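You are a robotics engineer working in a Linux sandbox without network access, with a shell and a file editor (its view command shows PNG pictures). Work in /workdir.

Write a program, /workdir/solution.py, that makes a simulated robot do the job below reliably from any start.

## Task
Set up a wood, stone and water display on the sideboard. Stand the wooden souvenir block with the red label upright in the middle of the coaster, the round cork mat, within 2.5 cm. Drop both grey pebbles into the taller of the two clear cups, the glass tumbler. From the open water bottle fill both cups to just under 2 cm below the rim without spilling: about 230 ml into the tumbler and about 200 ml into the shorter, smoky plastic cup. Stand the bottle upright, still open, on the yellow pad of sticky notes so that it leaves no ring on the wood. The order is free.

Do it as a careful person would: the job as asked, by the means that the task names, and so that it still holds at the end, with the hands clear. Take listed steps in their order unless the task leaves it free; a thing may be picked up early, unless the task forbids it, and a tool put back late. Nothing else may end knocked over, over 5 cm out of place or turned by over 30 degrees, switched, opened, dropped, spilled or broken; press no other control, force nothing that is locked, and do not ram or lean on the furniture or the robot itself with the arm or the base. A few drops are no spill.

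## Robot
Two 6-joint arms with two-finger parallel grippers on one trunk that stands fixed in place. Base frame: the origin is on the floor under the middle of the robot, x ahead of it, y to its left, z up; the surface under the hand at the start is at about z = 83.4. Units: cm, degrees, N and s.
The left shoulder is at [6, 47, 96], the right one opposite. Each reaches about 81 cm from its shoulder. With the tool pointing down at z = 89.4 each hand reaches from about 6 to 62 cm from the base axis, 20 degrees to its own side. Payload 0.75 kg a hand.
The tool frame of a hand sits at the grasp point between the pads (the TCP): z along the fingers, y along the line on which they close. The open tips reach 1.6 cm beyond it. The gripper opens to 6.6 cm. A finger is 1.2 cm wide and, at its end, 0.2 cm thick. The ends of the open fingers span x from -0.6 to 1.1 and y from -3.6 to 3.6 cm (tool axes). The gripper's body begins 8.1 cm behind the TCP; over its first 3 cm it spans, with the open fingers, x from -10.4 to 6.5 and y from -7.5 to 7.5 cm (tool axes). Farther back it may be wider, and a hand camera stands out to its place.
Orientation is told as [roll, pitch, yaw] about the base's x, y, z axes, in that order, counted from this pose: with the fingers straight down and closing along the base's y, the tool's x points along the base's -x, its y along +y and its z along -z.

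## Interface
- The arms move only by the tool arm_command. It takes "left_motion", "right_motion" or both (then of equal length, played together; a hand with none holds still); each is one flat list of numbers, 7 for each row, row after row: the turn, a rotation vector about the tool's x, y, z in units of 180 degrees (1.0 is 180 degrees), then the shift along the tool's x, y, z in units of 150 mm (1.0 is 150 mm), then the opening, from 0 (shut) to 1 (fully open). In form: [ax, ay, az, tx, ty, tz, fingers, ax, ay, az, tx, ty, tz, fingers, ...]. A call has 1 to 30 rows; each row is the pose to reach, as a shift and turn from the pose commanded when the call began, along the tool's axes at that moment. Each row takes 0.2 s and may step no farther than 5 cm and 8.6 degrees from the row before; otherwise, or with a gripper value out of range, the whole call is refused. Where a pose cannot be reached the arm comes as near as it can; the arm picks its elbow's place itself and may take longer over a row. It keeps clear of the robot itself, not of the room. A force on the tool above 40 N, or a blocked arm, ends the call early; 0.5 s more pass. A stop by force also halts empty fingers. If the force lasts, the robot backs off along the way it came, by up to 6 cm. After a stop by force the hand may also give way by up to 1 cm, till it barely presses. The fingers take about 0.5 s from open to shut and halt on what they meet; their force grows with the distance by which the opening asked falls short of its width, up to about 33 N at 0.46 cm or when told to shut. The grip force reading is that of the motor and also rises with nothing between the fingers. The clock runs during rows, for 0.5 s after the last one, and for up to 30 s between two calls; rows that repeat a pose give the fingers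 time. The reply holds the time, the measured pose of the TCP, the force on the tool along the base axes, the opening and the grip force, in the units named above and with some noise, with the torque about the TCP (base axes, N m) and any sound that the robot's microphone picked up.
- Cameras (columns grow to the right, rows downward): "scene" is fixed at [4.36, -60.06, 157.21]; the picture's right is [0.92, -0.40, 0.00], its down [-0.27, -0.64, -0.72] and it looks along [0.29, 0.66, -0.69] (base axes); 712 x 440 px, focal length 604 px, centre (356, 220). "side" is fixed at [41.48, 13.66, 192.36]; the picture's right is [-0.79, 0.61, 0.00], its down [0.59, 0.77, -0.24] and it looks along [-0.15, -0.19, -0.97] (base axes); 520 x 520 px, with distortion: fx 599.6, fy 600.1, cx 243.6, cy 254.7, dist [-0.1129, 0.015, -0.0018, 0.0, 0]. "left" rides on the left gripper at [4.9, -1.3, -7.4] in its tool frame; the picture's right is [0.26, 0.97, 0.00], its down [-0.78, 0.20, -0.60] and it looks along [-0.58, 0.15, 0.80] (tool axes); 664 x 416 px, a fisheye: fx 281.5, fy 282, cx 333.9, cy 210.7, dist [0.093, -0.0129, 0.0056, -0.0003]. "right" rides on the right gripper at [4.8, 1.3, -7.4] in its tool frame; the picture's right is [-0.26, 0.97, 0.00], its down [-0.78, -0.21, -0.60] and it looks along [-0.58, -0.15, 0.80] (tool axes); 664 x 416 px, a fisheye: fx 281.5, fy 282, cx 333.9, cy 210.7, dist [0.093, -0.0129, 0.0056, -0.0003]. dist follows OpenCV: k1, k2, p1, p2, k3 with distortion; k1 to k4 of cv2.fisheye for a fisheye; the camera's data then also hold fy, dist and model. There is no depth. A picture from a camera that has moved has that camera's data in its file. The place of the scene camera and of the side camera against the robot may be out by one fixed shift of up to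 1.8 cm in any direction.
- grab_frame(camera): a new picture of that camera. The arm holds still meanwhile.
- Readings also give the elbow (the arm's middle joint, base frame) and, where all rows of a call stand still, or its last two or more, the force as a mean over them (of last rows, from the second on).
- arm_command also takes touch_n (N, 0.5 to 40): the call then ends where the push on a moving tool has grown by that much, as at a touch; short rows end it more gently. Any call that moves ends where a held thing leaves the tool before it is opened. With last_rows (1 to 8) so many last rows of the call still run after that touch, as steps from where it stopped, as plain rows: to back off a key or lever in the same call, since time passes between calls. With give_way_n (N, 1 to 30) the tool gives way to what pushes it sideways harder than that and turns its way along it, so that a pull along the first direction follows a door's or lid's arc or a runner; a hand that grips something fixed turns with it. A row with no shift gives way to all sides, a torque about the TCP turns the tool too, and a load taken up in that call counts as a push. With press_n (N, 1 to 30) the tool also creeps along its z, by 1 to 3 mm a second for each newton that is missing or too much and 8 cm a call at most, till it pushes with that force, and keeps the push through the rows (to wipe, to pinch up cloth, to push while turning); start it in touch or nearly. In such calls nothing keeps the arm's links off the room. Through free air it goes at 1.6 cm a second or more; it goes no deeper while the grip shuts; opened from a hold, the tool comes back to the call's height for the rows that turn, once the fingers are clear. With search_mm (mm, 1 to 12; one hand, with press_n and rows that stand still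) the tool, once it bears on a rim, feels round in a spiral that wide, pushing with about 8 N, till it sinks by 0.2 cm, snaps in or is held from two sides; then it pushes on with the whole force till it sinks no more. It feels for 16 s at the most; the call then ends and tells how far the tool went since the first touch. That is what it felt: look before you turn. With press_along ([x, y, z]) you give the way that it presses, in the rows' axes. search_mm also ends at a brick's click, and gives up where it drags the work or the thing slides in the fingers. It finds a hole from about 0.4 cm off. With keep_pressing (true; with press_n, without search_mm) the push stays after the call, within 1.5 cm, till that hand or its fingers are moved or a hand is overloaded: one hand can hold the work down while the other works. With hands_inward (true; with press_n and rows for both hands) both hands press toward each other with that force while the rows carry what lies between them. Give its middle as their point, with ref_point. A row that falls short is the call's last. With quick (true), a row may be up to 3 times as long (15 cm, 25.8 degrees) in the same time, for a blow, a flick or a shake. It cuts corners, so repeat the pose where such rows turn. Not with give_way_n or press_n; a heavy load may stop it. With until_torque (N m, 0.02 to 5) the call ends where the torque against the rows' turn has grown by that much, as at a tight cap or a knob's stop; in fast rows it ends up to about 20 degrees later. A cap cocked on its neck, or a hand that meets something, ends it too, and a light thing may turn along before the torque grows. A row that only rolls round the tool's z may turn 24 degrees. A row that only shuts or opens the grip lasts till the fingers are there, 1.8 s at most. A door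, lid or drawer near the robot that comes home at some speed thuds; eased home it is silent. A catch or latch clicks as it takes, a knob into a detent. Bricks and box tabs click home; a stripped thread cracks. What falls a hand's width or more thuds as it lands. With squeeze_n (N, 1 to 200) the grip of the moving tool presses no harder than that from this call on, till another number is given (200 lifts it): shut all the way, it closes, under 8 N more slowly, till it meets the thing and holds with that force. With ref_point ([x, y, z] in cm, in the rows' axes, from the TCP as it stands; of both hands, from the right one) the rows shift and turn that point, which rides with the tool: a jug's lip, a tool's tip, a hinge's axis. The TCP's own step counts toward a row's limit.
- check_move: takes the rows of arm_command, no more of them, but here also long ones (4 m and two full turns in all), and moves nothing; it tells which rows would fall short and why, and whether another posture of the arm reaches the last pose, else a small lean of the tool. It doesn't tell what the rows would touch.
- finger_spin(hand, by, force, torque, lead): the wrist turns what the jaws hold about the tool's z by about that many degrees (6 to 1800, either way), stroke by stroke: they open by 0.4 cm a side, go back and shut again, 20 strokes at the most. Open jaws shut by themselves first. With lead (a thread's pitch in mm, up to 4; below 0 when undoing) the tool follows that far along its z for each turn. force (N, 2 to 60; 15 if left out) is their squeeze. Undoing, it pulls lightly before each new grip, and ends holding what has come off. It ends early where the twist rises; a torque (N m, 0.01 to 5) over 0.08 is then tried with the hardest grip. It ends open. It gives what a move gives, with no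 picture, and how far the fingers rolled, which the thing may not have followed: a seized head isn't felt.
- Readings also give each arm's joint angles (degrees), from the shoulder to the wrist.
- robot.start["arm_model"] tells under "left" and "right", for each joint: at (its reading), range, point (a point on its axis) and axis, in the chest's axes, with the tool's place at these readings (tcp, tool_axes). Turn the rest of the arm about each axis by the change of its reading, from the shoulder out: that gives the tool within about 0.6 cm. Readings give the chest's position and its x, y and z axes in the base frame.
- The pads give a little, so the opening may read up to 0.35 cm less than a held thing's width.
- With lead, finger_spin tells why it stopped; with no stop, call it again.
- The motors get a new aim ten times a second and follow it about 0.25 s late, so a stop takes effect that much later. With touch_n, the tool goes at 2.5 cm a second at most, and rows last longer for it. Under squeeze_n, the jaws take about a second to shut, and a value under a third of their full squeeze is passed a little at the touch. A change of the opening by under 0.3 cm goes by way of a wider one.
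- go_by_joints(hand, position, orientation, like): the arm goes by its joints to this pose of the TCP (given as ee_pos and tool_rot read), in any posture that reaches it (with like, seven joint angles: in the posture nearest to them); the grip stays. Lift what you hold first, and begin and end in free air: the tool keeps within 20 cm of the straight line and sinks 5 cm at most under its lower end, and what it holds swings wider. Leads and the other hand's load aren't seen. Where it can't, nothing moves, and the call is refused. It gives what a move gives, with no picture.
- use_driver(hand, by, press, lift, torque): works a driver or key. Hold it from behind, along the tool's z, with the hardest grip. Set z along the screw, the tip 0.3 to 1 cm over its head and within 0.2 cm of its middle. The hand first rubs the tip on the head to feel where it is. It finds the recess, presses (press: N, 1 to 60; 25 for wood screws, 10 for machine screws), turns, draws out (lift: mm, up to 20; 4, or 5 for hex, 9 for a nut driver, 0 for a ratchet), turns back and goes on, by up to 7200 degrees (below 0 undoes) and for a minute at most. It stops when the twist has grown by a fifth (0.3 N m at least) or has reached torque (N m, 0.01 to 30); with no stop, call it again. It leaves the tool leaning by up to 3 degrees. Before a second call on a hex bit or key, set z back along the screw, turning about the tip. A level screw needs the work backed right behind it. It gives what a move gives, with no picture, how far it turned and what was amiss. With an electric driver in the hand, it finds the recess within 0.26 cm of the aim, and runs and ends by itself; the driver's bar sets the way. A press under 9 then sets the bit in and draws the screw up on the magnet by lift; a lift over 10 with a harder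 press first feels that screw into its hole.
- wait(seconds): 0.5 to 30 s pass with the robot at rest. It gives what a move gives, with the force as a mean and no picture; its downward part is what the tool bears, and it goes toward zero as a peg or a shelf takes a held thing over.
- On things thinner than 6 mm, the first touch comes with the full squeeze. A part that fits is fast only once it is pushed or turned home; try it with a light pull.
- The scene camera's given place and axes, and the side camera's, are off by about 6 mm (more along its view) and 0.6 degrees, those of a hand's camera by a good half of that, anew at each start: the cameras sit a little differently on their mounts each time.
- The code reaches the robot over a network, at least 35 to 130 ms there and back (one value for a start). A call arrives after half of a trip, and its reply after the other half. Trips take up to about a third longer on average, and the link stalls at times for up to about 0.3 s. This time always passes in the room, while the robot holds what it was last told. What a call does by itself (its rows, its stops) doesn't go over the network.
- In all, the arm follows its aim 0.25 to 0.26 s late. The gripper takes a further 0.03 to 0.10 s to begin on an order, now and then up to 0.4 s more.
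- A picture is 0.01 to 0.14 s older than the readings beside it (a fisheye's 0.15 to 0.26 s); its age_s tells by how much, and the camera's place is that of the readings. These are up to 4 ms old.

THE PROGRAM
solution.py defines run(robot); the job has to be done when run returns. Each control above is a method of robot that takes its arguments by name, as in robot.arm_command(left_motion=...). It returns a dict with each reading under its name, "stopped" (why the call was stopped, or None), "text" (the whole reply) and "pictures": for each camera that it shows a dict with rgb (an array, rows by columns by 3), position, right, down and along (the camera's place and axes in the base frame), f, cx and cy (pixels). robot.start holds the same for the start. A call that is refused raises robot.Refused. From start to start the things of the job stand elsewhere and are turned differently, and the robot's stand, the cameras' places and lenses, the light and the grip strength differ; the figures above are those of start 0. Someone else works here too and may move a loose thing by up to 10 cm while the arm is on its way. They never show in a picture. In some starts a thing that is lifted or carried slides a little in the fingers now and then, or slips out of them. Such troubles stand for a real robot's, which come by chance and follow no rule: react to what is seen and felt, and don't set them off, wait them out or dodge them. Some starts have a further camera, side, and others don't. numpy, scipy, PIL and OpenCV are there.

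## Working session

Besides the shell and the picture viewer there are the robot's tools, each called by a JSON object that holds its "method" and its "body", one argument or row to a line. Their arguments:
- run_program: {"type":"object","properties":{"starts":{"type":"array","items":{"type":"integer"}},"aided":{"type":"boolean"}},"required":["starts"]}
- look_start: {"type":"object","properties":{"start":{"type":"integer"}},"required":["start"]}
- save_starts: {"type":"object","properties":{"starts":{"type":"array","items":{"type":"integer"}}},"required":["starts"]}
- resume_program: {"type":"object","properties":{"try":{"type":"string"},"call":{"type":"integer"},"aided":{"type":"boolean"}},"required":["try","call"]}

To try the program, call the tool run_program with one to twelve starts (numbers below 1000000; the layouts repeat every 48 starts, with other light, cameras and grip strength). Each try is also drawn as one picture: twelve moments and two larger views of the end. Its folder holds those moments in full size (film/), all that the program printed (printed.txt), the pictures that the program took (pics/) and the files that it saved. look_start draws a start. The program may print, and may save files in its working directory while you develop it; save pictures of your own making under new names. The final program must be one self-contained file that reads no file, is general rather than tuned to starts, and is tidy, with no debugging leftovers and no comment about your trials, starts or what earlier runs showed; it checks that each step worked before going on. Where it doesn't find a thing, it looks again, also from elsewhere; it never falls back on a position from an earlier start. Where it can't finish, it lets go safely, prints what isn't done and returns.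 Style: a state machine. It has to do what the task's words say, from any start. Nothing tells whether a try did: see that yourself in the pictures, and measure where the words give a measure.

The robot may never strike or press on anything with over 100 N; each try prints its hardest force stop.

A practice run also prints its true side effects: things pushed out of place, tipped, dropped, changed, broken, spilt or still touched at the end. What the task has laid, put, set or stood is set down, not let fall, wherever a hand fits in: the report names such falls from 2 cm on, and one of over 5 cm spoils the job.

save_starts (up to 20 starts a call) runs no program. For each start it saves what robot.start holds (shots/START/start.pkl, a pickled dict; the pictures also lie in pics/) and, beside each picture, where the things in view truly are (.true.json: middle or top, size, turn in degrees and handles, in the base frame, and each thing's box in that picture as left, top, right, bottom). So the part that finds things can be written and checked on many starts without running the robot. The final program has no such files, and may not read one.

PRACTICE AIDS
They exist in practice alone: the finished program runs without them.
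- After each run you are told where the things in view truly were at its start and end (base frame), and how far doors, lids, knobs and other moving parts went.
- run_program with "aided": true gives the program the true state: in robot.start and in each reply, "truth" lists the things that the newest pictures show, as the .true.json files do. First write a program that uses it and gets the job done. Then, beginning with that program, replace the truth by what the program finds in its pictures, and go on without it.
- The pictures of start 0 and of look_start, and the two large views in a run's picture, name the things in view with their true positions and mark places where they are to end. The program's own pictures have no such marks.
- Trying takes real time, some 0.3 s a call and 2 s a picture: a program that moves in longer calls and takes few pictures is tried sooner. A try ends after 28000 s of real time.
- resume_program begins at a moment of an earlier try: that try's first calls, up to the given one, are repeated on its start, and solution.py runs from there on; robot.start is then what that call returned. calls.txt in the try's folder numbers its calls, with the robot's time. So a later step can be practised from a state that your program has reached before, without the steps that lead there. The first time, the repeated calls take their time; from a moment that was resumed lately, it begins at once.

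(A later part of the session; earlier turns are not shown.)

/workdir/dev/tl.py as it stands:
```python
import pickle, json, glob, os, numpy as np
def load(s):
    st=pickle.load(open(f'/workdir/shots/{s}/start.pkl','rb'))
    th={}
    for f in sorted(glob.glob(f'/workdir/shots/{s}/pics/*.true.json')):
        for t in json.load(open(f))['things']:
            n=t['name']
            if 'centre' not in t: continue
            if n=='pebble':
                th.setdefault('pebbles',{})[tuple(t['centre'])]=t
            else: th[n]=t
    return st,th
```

```bash
cd /workdir; python3 - <<'E'
import sys; sys.path.insert(0,'dev')
from tl import *
import cv2
for s in (0,1,3):
    st,th=load(s)
    for n,t in th.items(): print(s,n,t)
    print({k:v for k,v in st.items() if k not in('pictures','text','arm_model')})
for s in range(48):
    st,th=load(s)
    p=st['pictures']
    print(s,st['right_ee_pos'],st['left_ee_pos'],st['chest position'],p['scene']['position'],p['scene']['along'],p['scene']['f'],p['side']['position'],p['side']['f'],p['right']['f'], [th[n]['size'] for n in ('tumbler','clear pen cup','water bottle','wooden souvenir block')][:2])
E
```

```text
0 wooden souvenir block {'name': 'wooden souvenir block', 'centre': [28.3, 3.5, 89.7], 'size': [11.8, 5.0, 12.5], 'yaw': -90.0, 'tilt': 0, 'foot_top_z': [83.4, 95.9], 'box': [240, 266, 295, 339]}
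0 pebbles {(36.8, -9.6, 84.1): {'name': 'pebble', 'centre': [36.8, -9.6, 84.1], 'size': [2.8, 2.1, 1.3], 'yaw': 67.0, 'tilt': 0, 'foot_top_z': [83.4, 84.7], 'box': [177, 270, 188, 284]}, (38.4, -14.3, 84.1): {'name': 'pebble', 'centre': [38.4, -14.3, 84.1], 'size': [2.0, 2.3, 1.3], 'yaw': -53.0, 'tilt': 0, 'foot_top_z': [83.4, 84.8], 'box': [155, 256, 167, 268]}}
0 tumbler {'name': 'tumbler', 'centre': [29.6, -10.9, 88.0], 'size': [8.0, 7.8, 9.2], 'yaw': 173.0, 'tilt': 0, 'foot_top_z': [83.4, 92.6], 'box': [185, 214, 231, 267]}
0 water bottle {'name': 'water bottle', 'centre': [33.6, -28.8, 94.1], 'size': [6.4, 6.4, 21.3], 'yaw': -57.0, 'tilt': 0, 'foot_top_z': [83.4, 104.7], 'box': [107, 136, 155, 204]}
0 clear pen cup {'name': 'clear pen cup', 'centre': [46.4, -8.8, 87.2], 'size': [7.6, 7.4, 7.5], 'yaw': 2.0, 'tilt': 0, 'foot_top_z': [83.4, 91.0], 'box': [114, 283, 162, 331]}
0 sticky notes {'name': 'sticky notes', 'centre': [47.6, -19.3, 83.9], 'size': [7.6, 7.6, 1.0], 'yaw': 152.0, 'tilt': 0, 'foot_top_z': [83.4, 84.4], 'box': [82, 247, 128, 294]}
0 model ship {'name': 'model ship', 'centre': [45.2, 63.0, 103.6], 'size': [46.5, 14.3, 40.3], 'yaw': -90.0, 'tilt': 0, 'foot_top_z': [83.4, 123.8]}
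0 forest picture block {'name': 'forest picture block', 'centre': [39.5, 54.7, 87.4], 'size': [11.6, 2.0, 7.9], 'yaw': -90.0, 'tilt': 0, 'foot_top_z': [83.4, 91.3]}
0 keepsake chest lid {'name': 'keepsake chest lid', 'centre': [50.4, 22.6, 95.4], 'handles': [[42.2, 22.6, 95.4]], 'moves': 'turns', 'axis': [0.0, 1.0, 0.0], 'pivot': [57.5, 22.6, 94.6], 'now': -0.0, 'shut_open': [0.0, 92.0], 'box': [149, 391, 309, 540]}
0 camera {'name': 'camera', 'centre': [48.5, 18.2, 101.1], 'size': [12.8, 11.3, 10.0], 'yaw': -90.0, 'tilt': 0, 'foot_top_z': [96.1, 106.1], 'box': [164, 404, 261, 508]}
0 lid {'name': 'lid', 'centre': [47.0, -37.2, 84.1], 'size': [3.2, 3.2, 1.3], 'yaw': -90.0, 'tilt': 0, 'foot_top_z': [83.4, 84.7], 'box': [47, 187, 65, 204]}
0 brass trophy {'name': 'brass trophy', 'centre': [50.0, 6.9, 93.1], 'size': [6.0, 6.0, 19.4], 'yaw': -90.0, 'tilt': 0, 'foot_top_z': [83.4, 102.8], 'box': [152, 376, 195, 412]}
0 coaster {'name': 'coaster', 'centre': [32.8, 19.7, 83.7], 'size': [10.0, 10.0, 0.6], 'yaw': 27.0, 'tilt': 0, 'foot_top_z': [83.4, 84.0], 'box': [270, 364, 327, 422]}
0 keepsake chest {'name': 'keepsake chest', 'centre': [50.7, 22.6, 89.0], 'size': [22.0, 13.5, 11.1], 'yaw': -90.0, 'tilt': 0, 'foot_top_z': [83.4, 94.5]}
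{'stopped': None, 't': 0.0, 'left_ee_pos': [30.04, 46.99, 115.79], 'left_tool_rot': [0.1, 0.5, 0.1], 'left_wrist_force': [-0.8, 0.3, -0.5], 'left_ft_torque': [0.0, -0.02, -0.02], 'left_grip_width': 6.6, 'left_finger_force': 0.1, 'left_joint angles': [0.1, -19.2, 0.0, 90.8, -0.1, 108.9, 0.1], 'left_elbow': [1.84, 47.04, 126.15], 'right_ee_pos': [29.16, -20.19, 113.36], 'right_tool_rot': [-0.5, 0.3, 0.1], 'right_wrist_force': [0.5, -0.2, -0.2], 'right_ft_torque': [0.09, -0.02, 0.0], 'right_grip_width': 6.61, 'right_finger_force': 0.0, 'right_joint angles': [49.2, 1.2, 0.0, 74.4, 0.0, 105.0, 49.1], 'right_elbow': [10.38, -41.82, 126.0], 'chest position': [0.0, 0.0, 95.99], 'chest axes': [[1.0, 0.0, 0.0], [0.0, 1.0, 0.0], [0.0, 0.0, 1.0]]}
1 wooden souvenir block {'name': 'wooden souvenir block', 'centre': [39.3, 2.9, 89.7], 'size': [11.8, 5.0, 12.5], 'yaw': -90.0, 'tilt': 0, 'foot_top_z': [83.4, 95.9], 'box': [294, 235, 339, 284]}
1 pebbles {(35.3, -8.5, 84.1): {'name': 'pebble', 'centre': [35.3, -8.5, 84.1], 'size': [2.8, 2.1, 1.3], 'yaw': -128.0, 'tilt': 0, 'foot_top_z': [83.4, 84.7]}, (27.2, -12.1, 84.1): {'name': 'pebble', 'centre': [27.2, -12.1, 84.1], 'size': [2.0, 2.3, 1.3], 'yaw': 69.0, 'tilt': 0, 'foot_top_z': [83.4, 84.8], 'box': [222, 278, 232, 289]}}
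1 tumbler {'name': 'tumbler', 'centre': [29.7, -0.8, 88.0], 'size': [8.0, 7.8, 9.2], 'yaw': 5.0, 'tilt': 0, 'foot_top_z': [83.4, 92.6], 'box': [250, 225, 288, 265]}
1 water bottle {'name': 'water bottle', 'centre': [43.6, -18.6, 94.1], 'size': [6.4, 6.4, 21.3], 'yaw': 90.0, 'tilt': 0, 'foot_top_z': [83.4, 104.7], 'box': [253, 338, 286, 371]}
1 clear pen cup {'name': 'clear pen cup', 'centre': [49.4, 4.0, 87.2], 'size': [7.6, 7.4, 7.5], 'yaw': -73.0, 'tilt': 0, 'foot_top_z': [83.4, 91.0], 'box': [336, 268, 376, 306]}
1 sticky notes {'name': 'sticky notes', 'centre': [54.9, -17.8, 83.9], 'size': [7.6, 7.6, 1.0], 'yaw': -84.0, 'tilt': 0, 'foot_top_z': [83.4, 84.4], 'box': [286, 360, 335, 409]}
1 camera {'name': 'camera', 'centre': [48.5, 27.5, 101.1], 'size': [12.8, 11.3, 10.0], 'yaw': -90.0, 'tilt': 0, 'foot_top_z': [96.1, 106.1], 'box': [398, 155, 476, 230]}
1 brass trophy {'name': 'brass trophy', 'centre': [50.0, 16.1, 93.1], 'size': [6.0, 6.0, 19.4], 'yaw': -90.0, 'tilt': 0, 'foot_top_z': [83.4, 102.8], 'box': [373, 223, 416, 262]}
1 keepsake chest lid {'name': 'keepsake chest lid', 'centre': [50.4, 31.9, 95.4], 'handles': [[42.2, 31.9, 95.4]], 'moves': 'turns', 'axis': [0.0, 1.0, 0.0], 'pivot': [57.5, 31.9, 94.6], 'now': -0.0, 'shut_open': [0.0, 92.0], 'box': [387, 121, 503, 244]}
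1 lid {'name': 'lid', 'centre': [47.0, -28.0, 84.1], 'size': [3.2, 3.2, 1.3], 'yaw': -90.0, 'tilt': 0, 'foot_top_z': [83.4, 84.7], 'box': [245, 391, 260, 406]}
1 coaster {'name': 'coaster', 'centre': [35.3, 36.4, 83.7], 'size': [10.0, 10.0, 0.6], 'yaw': 91.0, 'tilt': 0, 'foot_top_z': [83.4, 84.0], 'box': [366, 118, 410, 161]}
1 keepsake chest {'name': 'keepsake chest', 'centre': [50.7, 31.9, 89.0], 'size': [22.0, 13.5, 11.1], 'yaw': -90.0, 'tilt': 0, 'foot_top_z': [83.4, 94.5], 'box': [378, 204, 440, 252]}
1 keepsake chest drawer {'name': 'keepsake chest drawer', 'centre': [48.6, 31.9, 85.7], 'handles': [[42.4, 31.9, 86.5]], 'moves': 'slides', 'axis': [-1.0, 0.0, 0.0], 'now': 0.0, 'shut_open': [0.0, 9.0], 'box': [382, 167, 407, 210]}
1 sideboard drawer {'name': 'sideboard drawer', 'centre': [39.1, 15.8, 73.6], 'handles': [[27.3, 32.6, 75.2], [27.3, -1.0, 75.2]], 'moves': 'slides', 'axis': [-1.0, 0.0, 0.0], 'now': 0.0, 'shut_open': [0.0, 19.5]}
{'stopped': None, 't': 0.0, 'left_ee_pos': [27.06, 10.44, 113.25], 'left_tool_rot': [0.6, 0.2, -0.1], 'left_wrist_force': [0.6, -0.9, 0.2], 'left_ft_torque': [0.0, -0.02, 0.04], 'left_grip_width': 6.61, 'left_finger_force': 0.0, 'left_joint angles': [60.1, 16.4, 0.0, 53.8, 0.0, 110.4, 59.9], 'left_elbow': [13.21, 34.78, 123.17], 'right_ee_pos': [26.62, -11.47, 113.31], 'right_tool_rot': [-0.5, 0.3, 0.0], 'right_wrist_force': [-0.4, -0.5, 0.2], 'right_ft_torque': [0.0, 0.03, 0.01], 'right_grip_width': 6.6, 'right_finger_force': 0.0, 'right_joint angles': [59.8, 13.6, 0.0, 57.8, 0.1, 109.1, 59.8], 'right_elbow': [12.43, -35.61, 123.63], 'chest position': [0.02, 0.01, 95.99], 'chest axes': [[1.0, -0.0002, 0.0], [0.0002, 1.0, 0.0], [0.0, 0.0, 1.0]]}
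3 wooden souvenir block {'name': 'wooden souvenir block', 'centre': [45.1, -4.9, 89.7], 'size': [11.8, 5.0, 12.5], 'yaw': -90.0, 'tilt': 0, 'foot_top_z': [83.4, 95.9], 'box': [284, 188, 315, 237]}
3 pebbles {(34.2, -33.2, 84.1): {'name': 'pebble', 'centre': [34.2, -33.2, 84.1], 'size': [2.8, 2.1, 1.3], 'yaw': 64.0, 'tilt': 0, 'foot_top_z': [83.4, 84.7], 'box': [216, 322, 227, 333]}, (52.1, -36.6, 84.1): {'name': 'pebble', 'centre': [52.1, -36.6, 84.1], 'size': [2.0, 2.3, 1.3], 'yaw': 121.0, 'tilt': 0, 'foot_top_z': [83.4, 84.8], 'box': [291, 357, 301, 366]}}
3 tumbler {'name': 'tumbler', 'centre': [39.0, -25.7, 88.0], 'size': [8.0, 7.8, 9.2], 'yaw': -90.0, 'tilt': 0, 'foot_top_z': [83.4, 92.6], 'box': [231, 278, 270, 316]}
3 water bottle {'name': 'water bottle', 'centre': [45.7, -40.9, 94.1], 'size': [6.4, 6.4, 21.3], 'yaw': 81.0, 'tilt': 0, 'foot_top_z': [83.4, 104.7], 'box': [248, 359, 280, 391]}
3 clear pen cup {'name': 'clear pen cup', 'centre': [59.5, -21.5, 87.2], 'size': [7.6, 7.4, 7.5], 'yaw': -176.0, 'tilt': 0, 'foot_top_z': [83.4, 91.0], 'box': [327, 283, 366, 320]}
3 sticky notes {'name': 'sticky notes', 'centre': [60.1, -35.1, 83.9], 'size': [7.6, 7.6, 1.0], 'yaw': -31.0, 'tilt': 0, 'foot_top_z': [83.4, 84.4], 'box': [308, 339, 357, 388]}
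3 model ship {'name': 'model ship', 'centre': [50.2, 58.0, 103.6], 'size': [46.5, 14.3, 40.3], 'yaw': -90.0, 'tilt': 0, 'foot_top_z': [83.4, 123.8], 'box': [348, -30, 414, 48]}
3 right light bar button {'name': 'right light bar button', 'centre': [57.2, -59.3, 95.6], 'moves': 'slides', 'axis': [1.0, 0.0, 0.0], 'now': -0.0, 'shut_open': [0.0, 0.3], 'box': [296, 475, 300, 482]}
3 forest picture block {'name': 'forest picture block', 'centre': [44.5, 49.7, 87.4], 'size': [11.6, 2.0, 7.9], 'yaw': -90.0, 'tilt': 0, 'foot_top_z': [83.4, 91.3], 'box': [336, -30, 360, 30]}
3 lid {'name': 'lid', 'centre': [52.0, -53.7, 84.1], 'size': [3.2, 3.2, 1.3], 'yaw': -90.0, 'tilt': 0, 'foot_top_z': [83.4, 84.7], 'box': [269, 431, 284, 445]}
{'stopped': None, 't': 0.0, 'left_ee_pos': [30.06, 47.02, 115.78], 'left_tool_rot': [-0.1, 0.4, -0.1], 'left_wrist_force': [-0.4, -0.3, -0.1], 'left_ft_torque': [0.04, -0.03, 0.02], 'left_grip_width': 6.57, 'left_finger_force': 0.1, 'left_joint angles': [-0.1, -19.2, 0.0, 90.8, 0.1, 108.9, -0.2], 'left_elbow': [1.47, 46.85, 126.72], 'right_ee_pos': [35.64, -45.53, 113.46], 'right_tool_rot': [0.0, 0.4, 0.0], 'right_wrist_force': [-1.3, -0.5, -0.7], 'right_ft_torque': [0.01, -0.04, 0.02], 'right_grip_width': 6.64, 'right_finger_force': 0.0, 'right_joint angles': [2.8, -10.1, 0.0, 86.9, 0.0, 103.6, 2.8], 'right_elbow': [6.2, -46.86, 126.5], 'chest position': [0.02, 0.0, 96.0], 'chest axes': [[1.0, 0.0, 0.0], [0.0, 1.0, 0.0], [0.0, 0.0, 1.0]]}
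0 [29.16, -20.19, 113.36] [30.04, 46.99, 115.79] [0.0, 0.0, 95.99] [  4.36 -60.06 157.21] [ 0.2851  0.662  -0.6931] 604.4 [ 41.48  13.66 192.36] 599.6 281.5 [[8.0, 7.8, 9.2], [7.6, 7.4, 7.5]]
1 [26.62, -11.47, 113.31] [27.06, 10.44, 113.25] [0.02, 0.01, 95.99] [ 27.11  78.25 163.44] [ 0.004  -0.716  -0.6981] 490.8 [ 40.18 -21.17 226.68] 654.3 281.5 [[8.0, 7.8, 9.2], [7.6, 7.4, 7.5]]
2 [36.81, -40.38, 113.39] [30.09, 47.05, 115.83] [-0.0, -0.01, 96.01] [-34.55 -40.46 160.98] [ 0.7008  0.3824 -0.6022] 604.4 [ 21.14  24.11 200.04] 606.0 281.5 [[8.0, 7.8, 9.2], [7.6, 7.4, 7.5]]
3 [35.64, -45.53, 113.46] [30.06, 47.02, 115.78] [0.02, 0.0, 96.0] [-24.   -31.64 171.02] [ 0.6203  0.2866 -0.7301] 580.1 [ 40.13 -38.86 230.73] 654.3 281.5 [[8.0, 7.8, 9.2], [7.6, 7.4, 7.5]]
4 [33.38, -49.91, 113.43] [30.03, 46.97, 115.79] [0.01, -0.02, 96.0] [ 26.27  67.9  178.13] [ 0.0446 -0.7247 -0.6876] 604.4 [ 27.5  -29.89 202.09] 551.6 281.5 [[8.0, 7.8, 9.2], [7.6, 7.4, 7.5]]
5 [29.65, -19.43, 113.42] [27.22, 10.1, 113.26] [-0.02, 0.02, 95.99] [ 44.43  55.38 171.69] [-0.1103 -0.5624 -0.8195] 507.5 [ 46.28 -19.44 187.21] 554.0 281.5 [[8.0, 7.8, 9.2], [7.6, 7.4, 7.5]]
6 [27.87, -21.84, 113.4] [28.26, 6.9, 113.21] [0.01, -0.01, 95.98] [ 14.14  70.43 147.01] [ 0.1713 -0.7999 -0.5752] 445.1 [ 30.86 -11.23 224.25] 654.3 281.5 [[8.0, 7.8, 9.2], [7.6, 7.4, 7.5]]
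7 [29.37, -34.98, 113.43] [30.05, 47.04, 115.82] [0.0, 0.01, 96.01] [ 15.02  66.56 169.49] [ 0.1442 -0.6838 -0.7153] 463.9 [ -7.84  20.59 225.27] 592.2 281.5 [[8.0, 7.8, 9.2], [7.6, 7.4, 7.5]]
8 [28.97, -20.37, 113.37] [30.05, 47.01, 115.81] [-0.02, 0.01, 95.98] [ -8.27 -87.17 185.56] [ 0.3232  0.6412 -0.696 ] 604.4 [ 47.97 -31.48 225.53] 648.3 281.5 [[8.0, 7.8, 9.2], [7.6, 7.4, 7.5]]
9 [26.1, -32.74, 117.78] [30.07, 47.04, 117.51] [-0.01, -0.01, 96.0] [-38.68 -30.56 156.37] [ 0.7646  0.274  -0.5834] 565.9 [ 42.29  15.59 196.97] 654.3 281.5 [[8.0, 7.8, 9.2], [7.6, 7.4, 7.5]]
10 [29.15, -20.11, 113.4] [30.07, 47.03, 115.88] [-0.0, 0.0, 95.99] [ 11.39  65.78 177.27] [ 0.1387 -0.6399 -0.7558] 481.0 [ 41.89   1.82 201.35] 522.4 281.5 [[8.0, 7.8, 9.2], [7.6, 7.4, 7.5]]
11 [30.81, -17.57, 113.29] [27.52, 9.3, 113.29] [0.02, 0.02, 95.99] [ 47.96  63.73 170.24] [-0.1912 -0.5817 -0.7906] 520.4 [-42.22 100.03 141.61] 654.3 281.5 [[8.0, 7.8, 9.2], [7.6, 7.4, 7.5]]
12 [36.07, -38.27, 113.39] [30.09, 47.03, 115.81] [-0.01, -0.01, 96.0] [ 33.67  63.45 182.55] [-0.0121 -0.6602 -0.751 ] 570.6 [  5.03  38.13 231.35] 654.3 281.5 [[8.0, 7.8, 9.2], [7.6, 7.4, 7.5]]
13 [28.85, -36.67, 118.96] [30.07, 47.03, 115.81] [0.01, -0.0, 95.99] [-15.66 -43.03 168.17] [ 0.5232  0.4446 -0.727 ] 578.1 [ 38.93 -22.39 193.48] 592.8 281.5 [[8.0, 7.8, 9.2], [7.6, 7.4, 7.5]]
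14 [27.9, -31.18, 117.43] [30.02, 47.03, 117.01] [-0.04, 0.01, 95.99] [-38.7  -23.13 166.73] [ 0.7568  0.0806 -0.6486] 604.4 [ 39.8    2.03 201.3 ] 642.6 281.5 [[8.0, 7.8, 9.2], [7.6, 7.4, 7.5]]
15 [35.05, -35.16, 113.33] [29.99, 46.97, 115.83] [0.01, -0.01, 95.99] [-33.32 -29.61 160.75] [ 0.7503  0.2276 -0.6207] 604.4 [ 43.37   3.04 195.6 ] 580.6 281.5 [[8.0, 7.8, 9.2], [7.6, 7.4, 7.5]]
16 [27.62, -22.19, 113.38] [28.03, 7.58, 113.17] [-0.01, 0.02, 96.0] [  47.6  -104.74  166.25] [-0.1409  0.8079 -0.5722] 604.4 [ 32.68  -9.88 229.37] 654.3 281.5 [[8.0, 7.8, 9.2], [7.6, 7.4, 7.5]]
17 [30.5, -28.61, 115.54] [30.08, 47.01, 115.8] [-0.01, 0.01, 96.0] [ 29.18  67.77 179.4 ] [-0.0011 -0.6968 -0.7172] 604.4 [ 27.94   9.45 203.28] 564.6 281.5 [[8.0, 7.8, 9.2], [7.6, 7.4, 7.5]]
18 [32.18, -26.8, 113.35] [30.05, 47.03, 115.78] [-0.0, 0.01, 95.99] [-51.58 -37.98 188.83] [ 0.6781  0.276  -0.6812] 604.4 [ 45.48  20.79 195.08] 635.0 281.5 [[8.0, 7.8, 9.2], [7.6, 7.4, 7.5]]
19 [31.46, -34.42, 113.43] [30.05, 46.98, 115.84] [-0.0, -0.0, 96.0] [-19.98 -35.28 173.95] [ 0.5558  0.3506 -0.7538] 604.4 [ 45.78  21.2  196.28] 654.3 281.5 [[8.0, 7.8, 9.2], [7.6, 7.4, 7.5]]
20 [27.95, -21.82, 117.41] [27.88, 8.0, 113.3] [-0.0, -0.0, 96.01] [ 48.13  61.85 160.72] [-0.0622 -0.7083 -0.7031] 482.1 [ 47.4  -25.67 224.38] 654.3 281.5 [[8.0, 7.8, 9.2], [7.6, 7.4, 7.5]]
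21 [27.05, -22.82, 115.94] [28.33, 6.58, 113.18] [-0.01, -0.0, 96.0] [-26.75 -41.43 148.5 ] [ 0.7004  0.4554 -0.5495] 604.4 [ 44.46  27.52 182.62] 535.9 281.5 [[8.0, 7.8, 9.2], [7.6, 7.4, 7.5]]
22 [35.14, -38.2, 113.47] [30.11, 46.99, 115.77] [0.01, -0.02, 96.0] [-34.62 -33.43 172.88] [ 0.648   0.2973 -0.7012] 604.4 [ 42.49  13.63 204.66] 635.6 281.5 [[8.0, 7.8, 9.2], [7.6, 7.4, 7.5]]
23 [29.91, -19.01, 113.27] [28.1, 7.26, 113.2] [0.0, 0.01, 95.99] [-28.75 -38.83 149.59] [ 0.6867  0.4616 -0.5616] 604.4 [ 43.1   24.36 221.36] 654.3 281.5 [[8.0, 7.8, 9.2], [7.6, 7.4, 7.5]]
24 [29.48, -29.73, 117.82] [30.11, 46.99, 117.6] [0.0, 0.01, 95.98] [ 52.55 -66.71 172.33] [-0.1505  0.5496 -0.8217] 491.6 [ 38.55 -39.13 231.46] 654.3 281.5 [[8.0, 7.8, 9.2], [7.6, 7.4, 7.5]]
25 [29.05, -20.3, 113.39] [30.02, 46.99, 115.79] [-0.0, -0.0, 96.0] [ 10.96  58.82 171.99] [ 0.1833 -0.5946 -0.7828] 454.6 [ 36.83   8.08 195.42] 615.9 281.5 [[8.0, 7.8, 9.2], [7.6, 7.4, 7.5]]
26 [32.65, -43.48, 113.42] [30.05, 46.99, 115.82] [-0.0, 0.02, 96.0] [-35.24 -35.52 163.41] [ 0.7076  0.3268 -0.6265] 604.4 [ 45.93 -35.74 230.59] 654.3 281.5 [[8.0, 7.8, 9.2], [7.6, 7.4, 7.5]]
27 [38.79, -42.61, 113.38] [30.07, 47.03, 115.82] [0.0, 0.0, 96.0] [ 41.85  68.56 175.07] [-0.0837 -0.7092 -0.7   ] 604.4 [ 12.2   10.63 199.36] 612.2 281.5 [[8.0, 7.8, 9.2], [7.6, 7.4, 7.5]]
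28 [28.97, -30.22, 113.45] [30.05, 47.07, 115.88] [0.01, 0.01, 96.0] [-33.48 -29.05 157.17] [ 0.7556  0.3069 -0.5787] 604.4 [ 47.54 -27.23 229.24] 654.3 281.5 [[8.0, 7.8, 9.2], [7.6, 7.4, 7.5]]
29 [26.84, -32.14, 116.64] [30.04, 46.99, 116.41] [-0.0, -0.01, 96.01] [-38.84 -35.09 152.05] [ 0.76    0.3471 -0.5495] 604.4 [ 41.84  35.41 191.79] 629.7 281.5 [[8.0, 7.8, 9.2], [7.6, 7.4, 7.5]]
30 [32.58, -42.74, 113.45] [30.09, 47.03, 115.81] [0.01, 0.0, 96.01] [-67.02 -41.08 175.71] [ 0.7946  0.2201 -0.5659] 604.4 [ 42.35  -4.98 199.9 ] 614.3 281.5 [[8.0, 7.8, 9.2], [7.6, 7.4, 7.5]]
31 [30.95, -17.33, 113.3] [28.08, 7.6, 113.17] [-0.02, 0.01, 96.0] [ 38.31  54.19 172.32] [-0.0624 -0.5359 -0.842 ] 456.1 [ 50.53 -37.95 217.16] 654.3 281.5 [[8.0, 7.8, 9.2], [7.6, 7.4, 7.5]]
32 [33.66, -34.99, 113.47] [30.07, 47.0, 115.84] [0.0, -0.01, 96.01] [ 41.05  61.48 179.22] [-0.1282 -0.6154 -0.7777] 597.3 [ 11.1   13.43 197.24] 547.2 281.5 [[8.0, 7.8, 9.2], [7.6, 7.4, 7.5]]
33 [36.01, -34.68, 113.46] [30.06, 46.96, 115.87] [-0.01, -0.01, 96.02] [-24.72 -40.8  161.1 ] [ 0.6268  0.4177 -0.6578] 604.4 [ 30.34  33.26 191.28] 619.8 281.5 [[8.0, 7.8, 9.2], [7.6, 7.4, 7.5]]
34 [28.0, -21.65, 113.38] [30.05, 46.97, 115.77] [-0.0, 0.01, 96.01] [ 38.77  68.92 178.76] [-0.0866 -0.6812 -0.7269] 604.4 [ 41.12 -35.53 231.86] 654.3 281.5 [[8.0, 7.8, 9.2], [7.6, 7.4, 7.5]]
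35 [29.91, -29.31, 117.47] [30.05, 47.03, 117.13] [0.0, 0.01, 96.0] [-46.04 -45.3  188.41] [ 0.6312  0.3498 -0.6923] 604.4 [ 47.57 -24.82 226.8 ] 654.3 281.5 [[8.0, 7.8, 9.2], [7.6, 7.4, 7.5]]
36 [28.51, -40.93, 113.49] [30.08, 47.02, 115.79] [-0.0, 0.0, 96.0] [-17.4  -12.79 183.2 ] [ 0.5167  0.1412 -0.8444] 582.3 [ 43.48 -33.43 230.16] 654.3 281.5 [[8.0, 7.8, 9.2], [7.6, 7.4, 7.5]]
37 [29.53, -19.67, 113.4] [30.04, 46.99, 115.82] [0.0, 0.01, 95.99] [-34.34 -30.48 162.6 ] [ 0.6995  0.3446 -0.6261] 604.4 [ 41.61  20.89 197.94] 590.6 281.5 [[8.0, 7.8, 9.2], [7.6, 7.4, 7.5]]
38 [31.07, -16.98, 113.35] [28.43, 6.24, 113.18] [-0.01, 0.02, 95.99] [-32.31 -41.24 149.  ] [ 0.7245  0.4744 -0.5   ] 604.4 [ 42.07 -19.19 227.33] 654.3 281.5 [[8.0, 7.8, 9.2], [7.6, 7.4, 7.5]]
39 [28.82, -30.38, 117.07] [30.03, 46.96, 116.77] [0.01, -0.0, 96.0] [ 45.94  85.66 154.34] [-0.1235 -0.8503 -0.5116] 604.4 [ 31.8   16.57 200.01] 654.3 281.5 [[8.0, 7.8, 9.2], [7.6, 7.4, 7.5]]
40 [31.75, -27.3, 113.38] [30.04, 47.05, 115.81] [-0.0, 0.01, 96.0] [ -1.63  68.4  157.31] [ 0.3678 -0.7004 -0.6117] 545.5 [ 36.59 -29.96 188.67] 536.5 281.5 [[8.0, 7.8, 9.2], [7.6, 7.4, 7.5]]
41 [30.01, -18.9, 113.32] [30.03, 47.03, 115.78] [0.01, 0.01, 96.01] [ 41.22  56.07 175.71] [-0.103  -0.546  -0.8314] 504.6 [ 32.29  -6.98 227.62] 654.3 281.5 [[8.0, 7.8, 9.2], [7.6, 7.4, 7.5]]
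42 [34.27, -36.03, 113.42] [30.08, 46.96, 115.83] [-0.0, 0.01, 96.02] [-39.62 -20.14 169.78] [ 0.7343  0.105  -0.6707] 604.4 [ 17.76  -7.46 202.79] 574.3 281.5 [[8.0, 7.8, 9.2], [7.6, 7.4, 7.5]]
43 [29.3, -19.99, 113.36] [30.06, 47.04, 115.79] [0.0, -0.01, 96.0] [ 30.93 -68.17 159.29] [ 0.0521  0.7368 -0.6741] 453.1 [-41.12 -46.79 119.  ] 510.8 281.5 [[8.0, 7.8, 9.2], [7.6, 7.4, 7.5]]
44 [29.82, -29.39, 116.63] [30.05, 46.97, 116.3] [-0.01, -0.02, 95.98] [ 39.65 -79.1  205.65] [-0.0505  0.5911 -0.805 ] 537.0 [ 22.    21.67 197.29] 565.7 281.5 [[8.0, 7.8, 9.2], [7.6, 7.4, 7.5]]
45 [28.75, -30.44, 115.54] [30.03, 47.01, 115.83] [-0.02, -0.01, 96.01] [ 41.62  54.69 179.92] [-0.1049 -0.5768 -0.8101] 530.3 [ 26.09 -24.47 191.87] 623.2 281.5 [[8.0, 7.8, 9.2], [7.6, 7.4, 7.5]]
46 [28.52, -21.11, 113.39] [30.04, 46.96, 115.76] [-0.01, -0.03, 96.0] [ 39.38  57.36 173.96] [-0.0934 -0.6299 -0.771 ] 579.6 [ 31.43 -29.86 223.01] 654.3 281.5 [[8.0, 7.8, 9.2], [7.6, 7.4, 7.5]]
47 [36.65, -42.02, 113.36] [30.0, 47.03, 115.83] [-0.01, 0.01, 95.98] [-12.   -32.62 174.14] [ 0.5223  0.3274 -0.7874] 604.4 [ 46.88 -13.67 194.45] 560.6 281.5 [[8.0, 7.8, 9.2], [7.6, 7.4, 7.5]]
```

```bash
cd /workdir; python3 - <<'E'
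import sys; sys.path.insert(0,'dev')
from tl import *
import cv2
for cam in ('scene','side','right'):
    ims=[]
    for s in (0,1,2,3,4,5):
        st,th=load(s)
        ims.append(st['pictures'][cam]['rgb'][:,:,::-1])
    if cam=='side': im=np.vstack([np.hstack(ims[:3]),np.hstack(ims[3:])])
    else: im=np.vstack([np.hstack(ims[i:i+2]) for i in (0,2,4)])
    cv2.imwrite(f'v/m_{cam}.png',im)
E
```

```text
(no output)
```

View /workdir/v/m_scene.png

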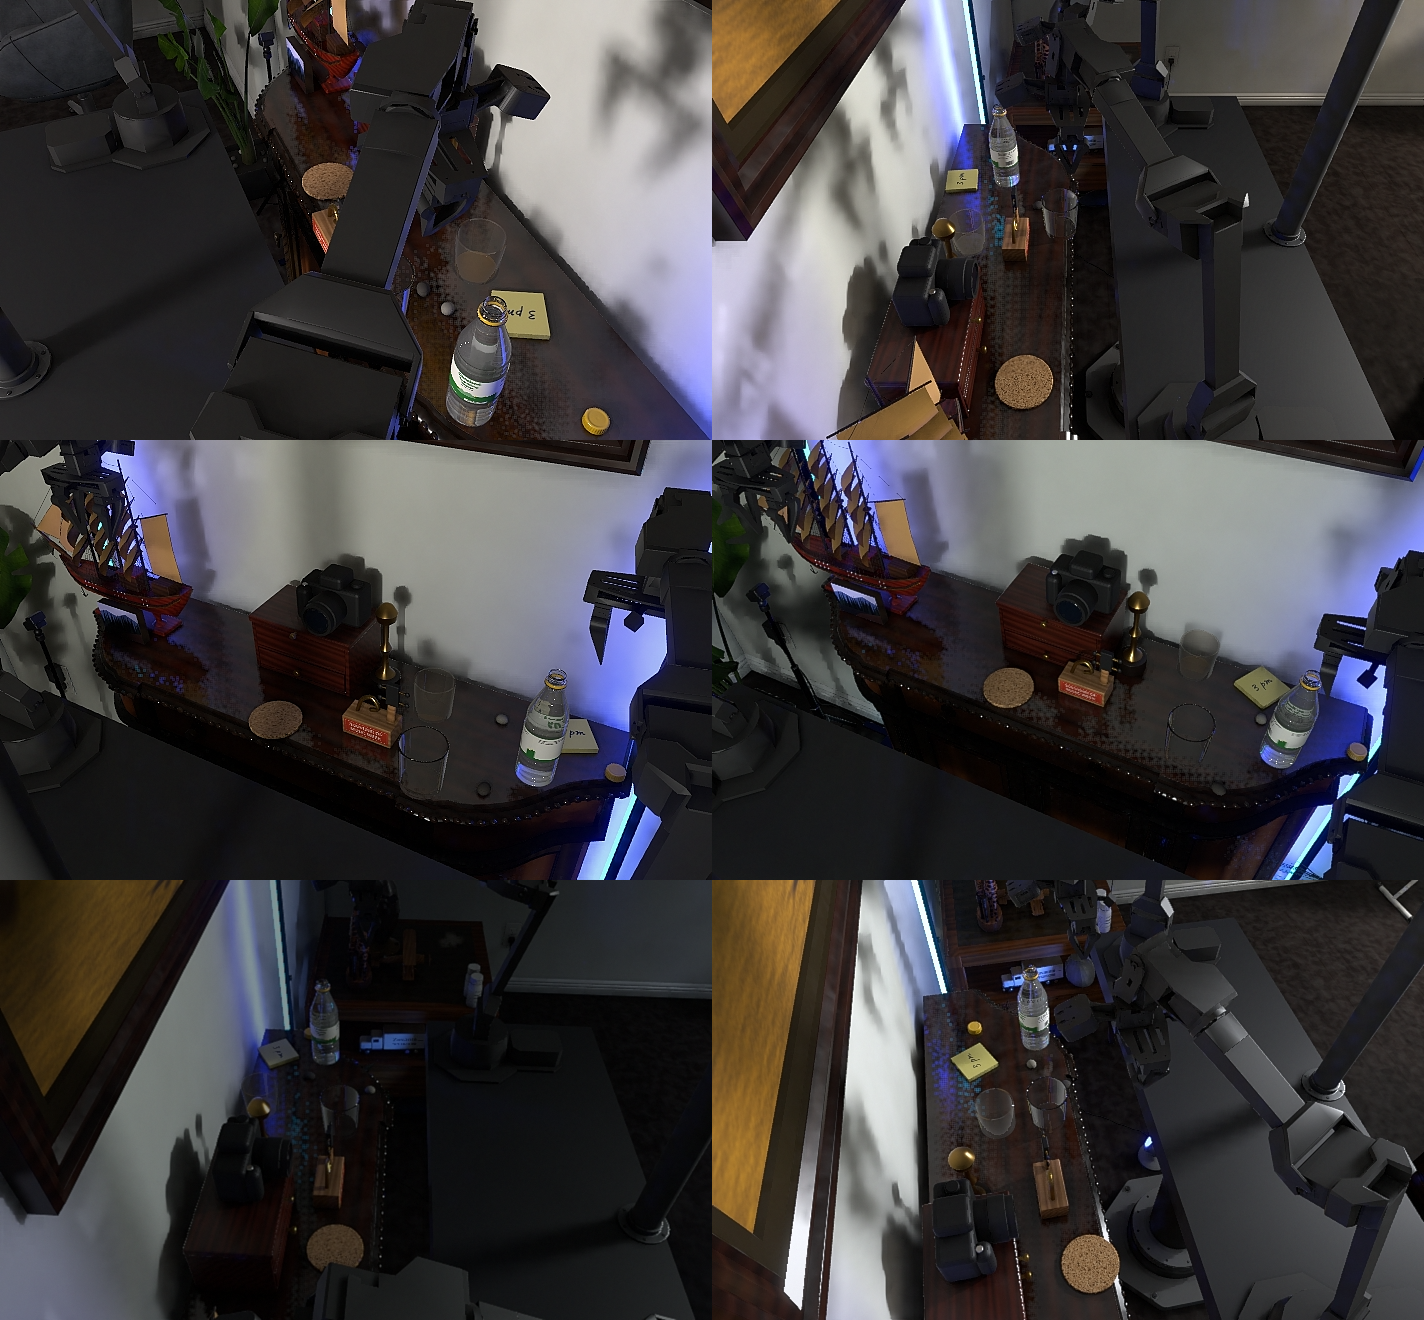

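View /workdir/v/m_side.png

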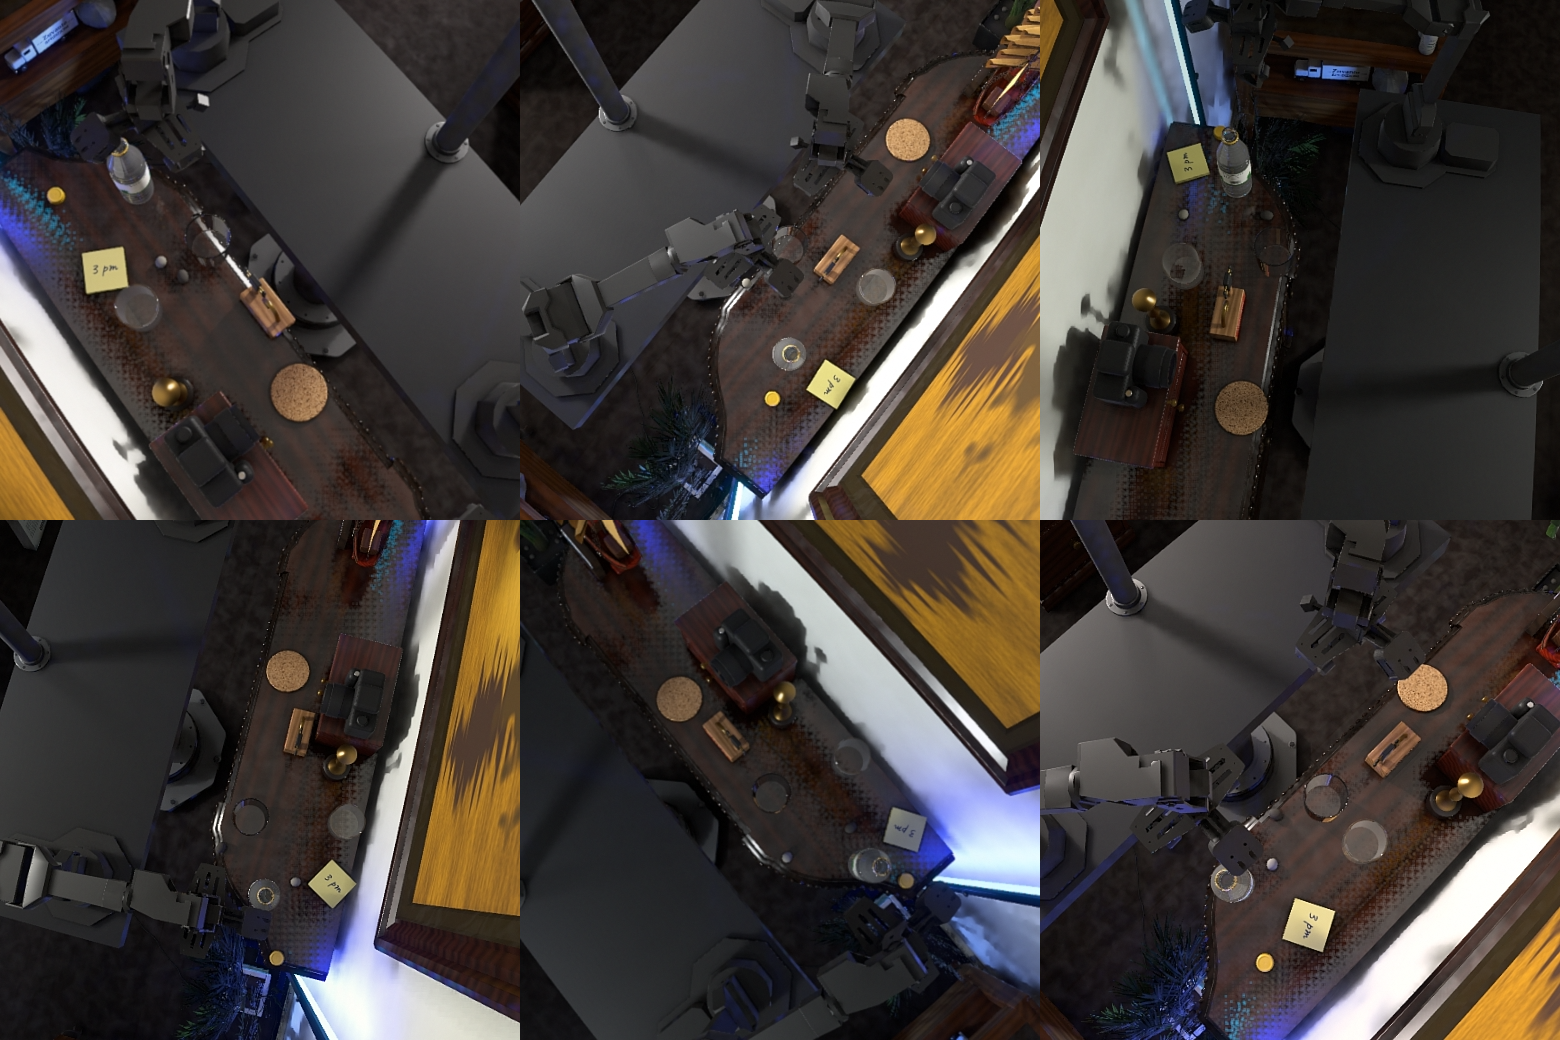

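View /workdir/v/m_right.png

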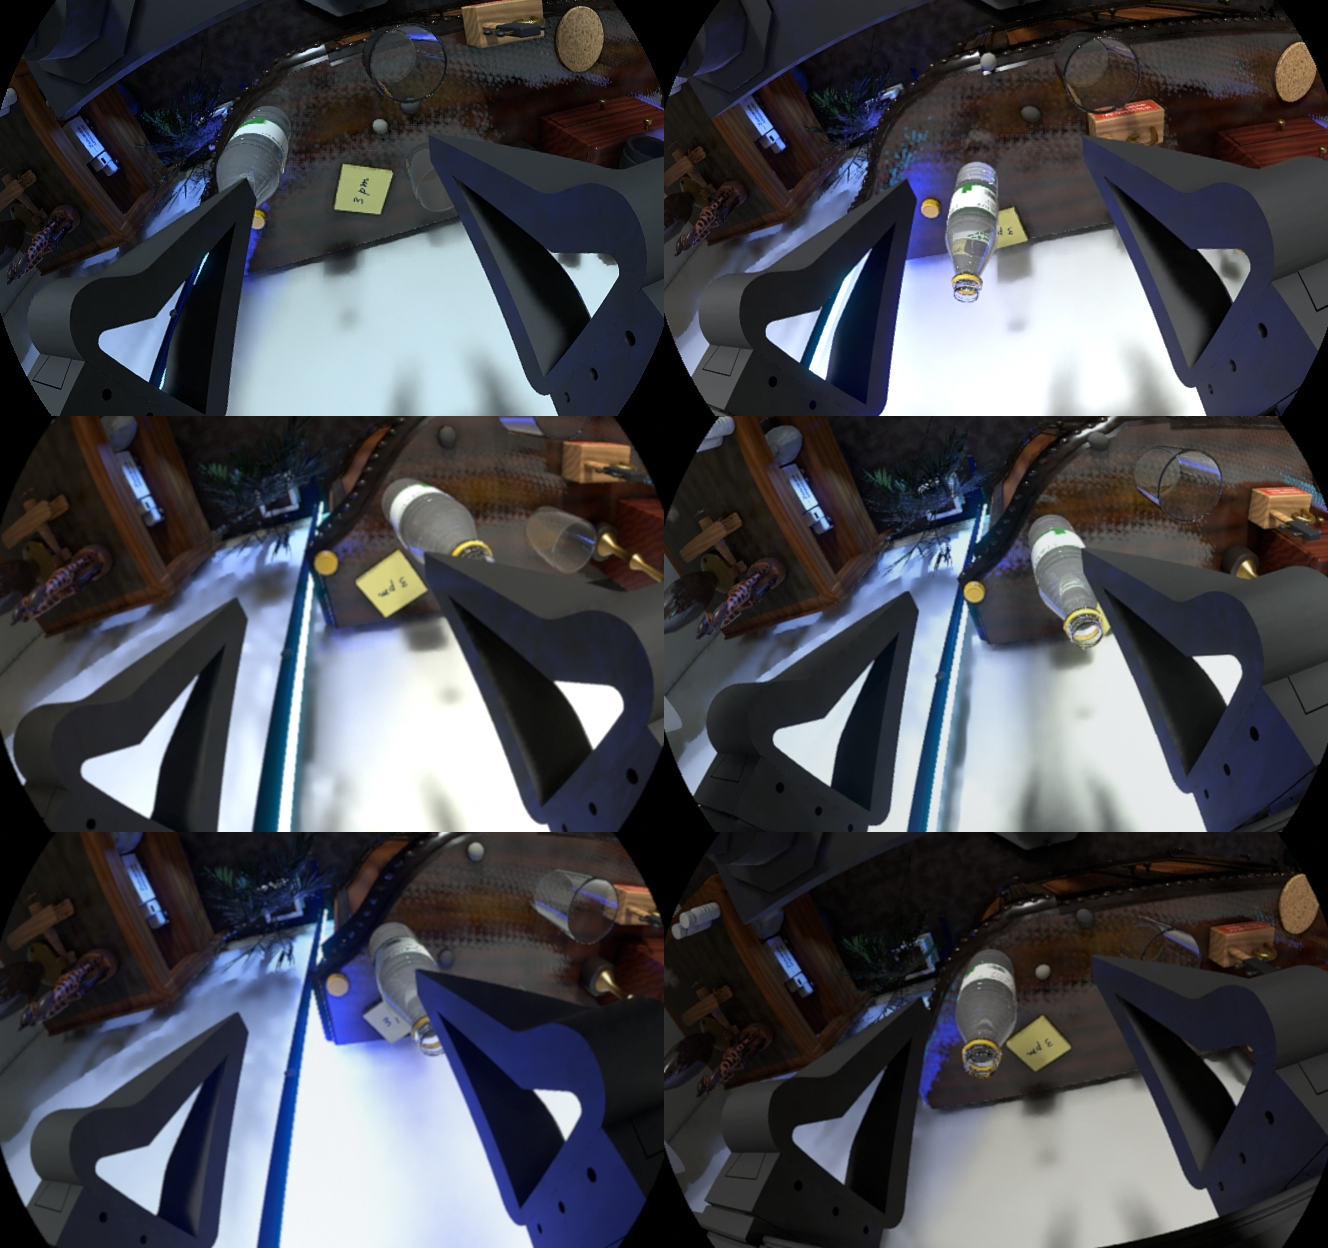

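```bash
cd /workdir
cat > dev/base.py <<'E'
import numpy as np, cv2, pickle, time
from scipy.spatial.transform import Rotation as Rot
R0=np.diag([-1.,1,-1])
def rpy2R(a): return Rot.from_euler('xyz',a,degrees=True).as_matrix()@R0
def R2rpy(R): return Rot.from_matrix(R@R0).as_euler('xyz',degrees=True)
def rv(v): return Rot.from_rotvec(v).as_matrix()
def lg(R): return Rot.from_matrix(R).as_rotvec()
def toolR(head,down,roll=0):
    "tool z at heading head, pitched down by down, rolled about z"
    return rv([0,0,np.radians(head)])@rv([0,np.radians(down-90),0])@R0@rv([0,0,np.radians(roll)])
class Arm:
    def __init__(s,robot,name,log):
        s.r=robot; s.n=name; s.log=log; s.last=robot.start
        s.p,s.R=s.meas(); s.g=1.0
    def meas(s): return np.array(s.last[s.n+'_ee_pos']),rpy2R(s.last[s.n+'_tool_rot'])
    def rows(s,poses,**kw):
        for i in range(0,len(poses),30):
            part=poses[i:i+30]; flat=[]
            for p,R,g in part:
                flat+=list(lg(s.R.T@R)/np.pi)+list(s.R.T@(p-s.p)/15)+[g]
            s.last=s.r.arm_command(**{s.n+'_motion':[float(x) for x in flat]},**kw)
            s.log(s.last,dict(hand=s.n,cmd=part[-1],kw=kw))
            if s.last['stopped']:
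                print('STOP',s.last['stopped']); s.p,s.R=s.meas(); return False
            s.p,s.R,s.g=part[-1]
        return True
    def path(s,p=None,R=None,g=None,v=3.,w=6.,start=None):
        p0,Ra=start if start else (s.p,s.R)
        p=p0 if p is None else np.array(p,float); R=Ra if R is None else R; g=s.g if g is None else g
        d=lg(Ra.T@R); n=int(np.ceil(max(np.linalg.norm(p-p0)/v,np.degrees(np.linalg.norm(d))/w,1)))
        return [(p0+(p-p0)*k/n,Ra@rv(d*k/n),g) for k in range(1,n+1)]
    def move(s,p=None,R=None,g=None,v=3.,w=6.,**kw): return s.rows(s.path(p,R,g,v,w),**kw)
    def show(s,tag=''):
        p,R=s.meas(); L=s.last; n=s.n
        print(tag,'t',L['t'],'p',p,'err',np.round(p-s.p,2),'rot err',np.round(np.degrees(lg(R@s.R.T)),1),'F',L[n+'_wrist_force'],'T',L[n+'_ft_torque'],'w',L[n+'_grip_width'],L[n+'_finger_force'],'q',L[n+'_joint angles'])
class Rec:
    def __init__(s,robot): s.r=robot; s.items=[]
    def __call__(s,rep,extra=None):
        d={k:v for k,v in rep.items() if k!='pictures'}; d['extra']=extra; d['pictures']={}
        s.items.append(d); return d
    def pic(s,cam,tag=''):
        rep=s.r.grab_frame(camera=cam); d=s(rep,dict(tag=tag,cam=cam)); d['pictures']={cam:dict(rep['pictures'][cam])}
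        return rep
    def save(s): pickle.dump(s.items,open('rec.pkl','wb'))
def things(rep):
    out={}
    for t in rep['truth']:
        if 'centre' in t: out.setdefault(t['name'],[]).append(t)
    return out
E
cat > dev/e1.py <<'E'
def run(robot):
    import os
    print(os.getcwd(), [a for a in dir(robot) if not a.startswith('_')])
    rec=Rec(robot)
    try:
        print(robot.start['truth'])
        r=Arm(robot,'right',rec); l=Arm(robot,'left',rec)
        r.move([30,-40,118]); print(r.last['text']); print(r.last.keys(), list(r.last['pictures']))
        print(r.last.get('truth'))
        bot=np.array([41,-31.5,83.4])
        head=np.degrees(np.arctan2(bot[1]+47,bot[0]-6))
        u=np.array([np.cos(np.radians(head)),np.sin(np.radians(head)),0])
        for tag,d,z,down in (('a',14,30,80),('b',12,22,60),('c',10,16,45),('d',9,13,30),('e',7,12,20),('f',6,12,5)):
            R=toolR(head,down); p=bot-u*d+[0,0,z]
            ps=r.path(p,R); flat=[]
            for pp,RR,g in ps: flat+=list(lg(r.R.T@RR)/np.pi)+list(r.R.T@(pp-r.p)/15)+[g]
            c=robot.check_move(right_motion=[float(x) for x in flat]); print({k:v for k,v in c.items() if k not in ('pictures','truth')})
            r.move(p,R); r.show(tag)
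            rep=rec.pic('right',tag)
        print(rep['text'], rep['truth'])
        rec.pic('scene'); rec.pic('side')
        r.move(bot-u*12+[0,0,28],toolR(head,60))
        l.move([26,25,112],toolR(-60,75)); l.show(); rec.pic('left','g')
        l.move([30,12,102],toolR(-70,65)); l.show(); rec.pic('left','h')
        l.move([27,5,96],toolR(-45,65)); l.show(); rec.pic('left','i')
        l.move([27,-2,95],toolR(-10,75)); l.show(); rec.pic('left','j')
        l.move([27,5,110],toolR(-40,75)); l.show()
    finally: rec.save()
E
cat dev/base.py dev/e1.py > solution.py
```

```text
(no output)
```

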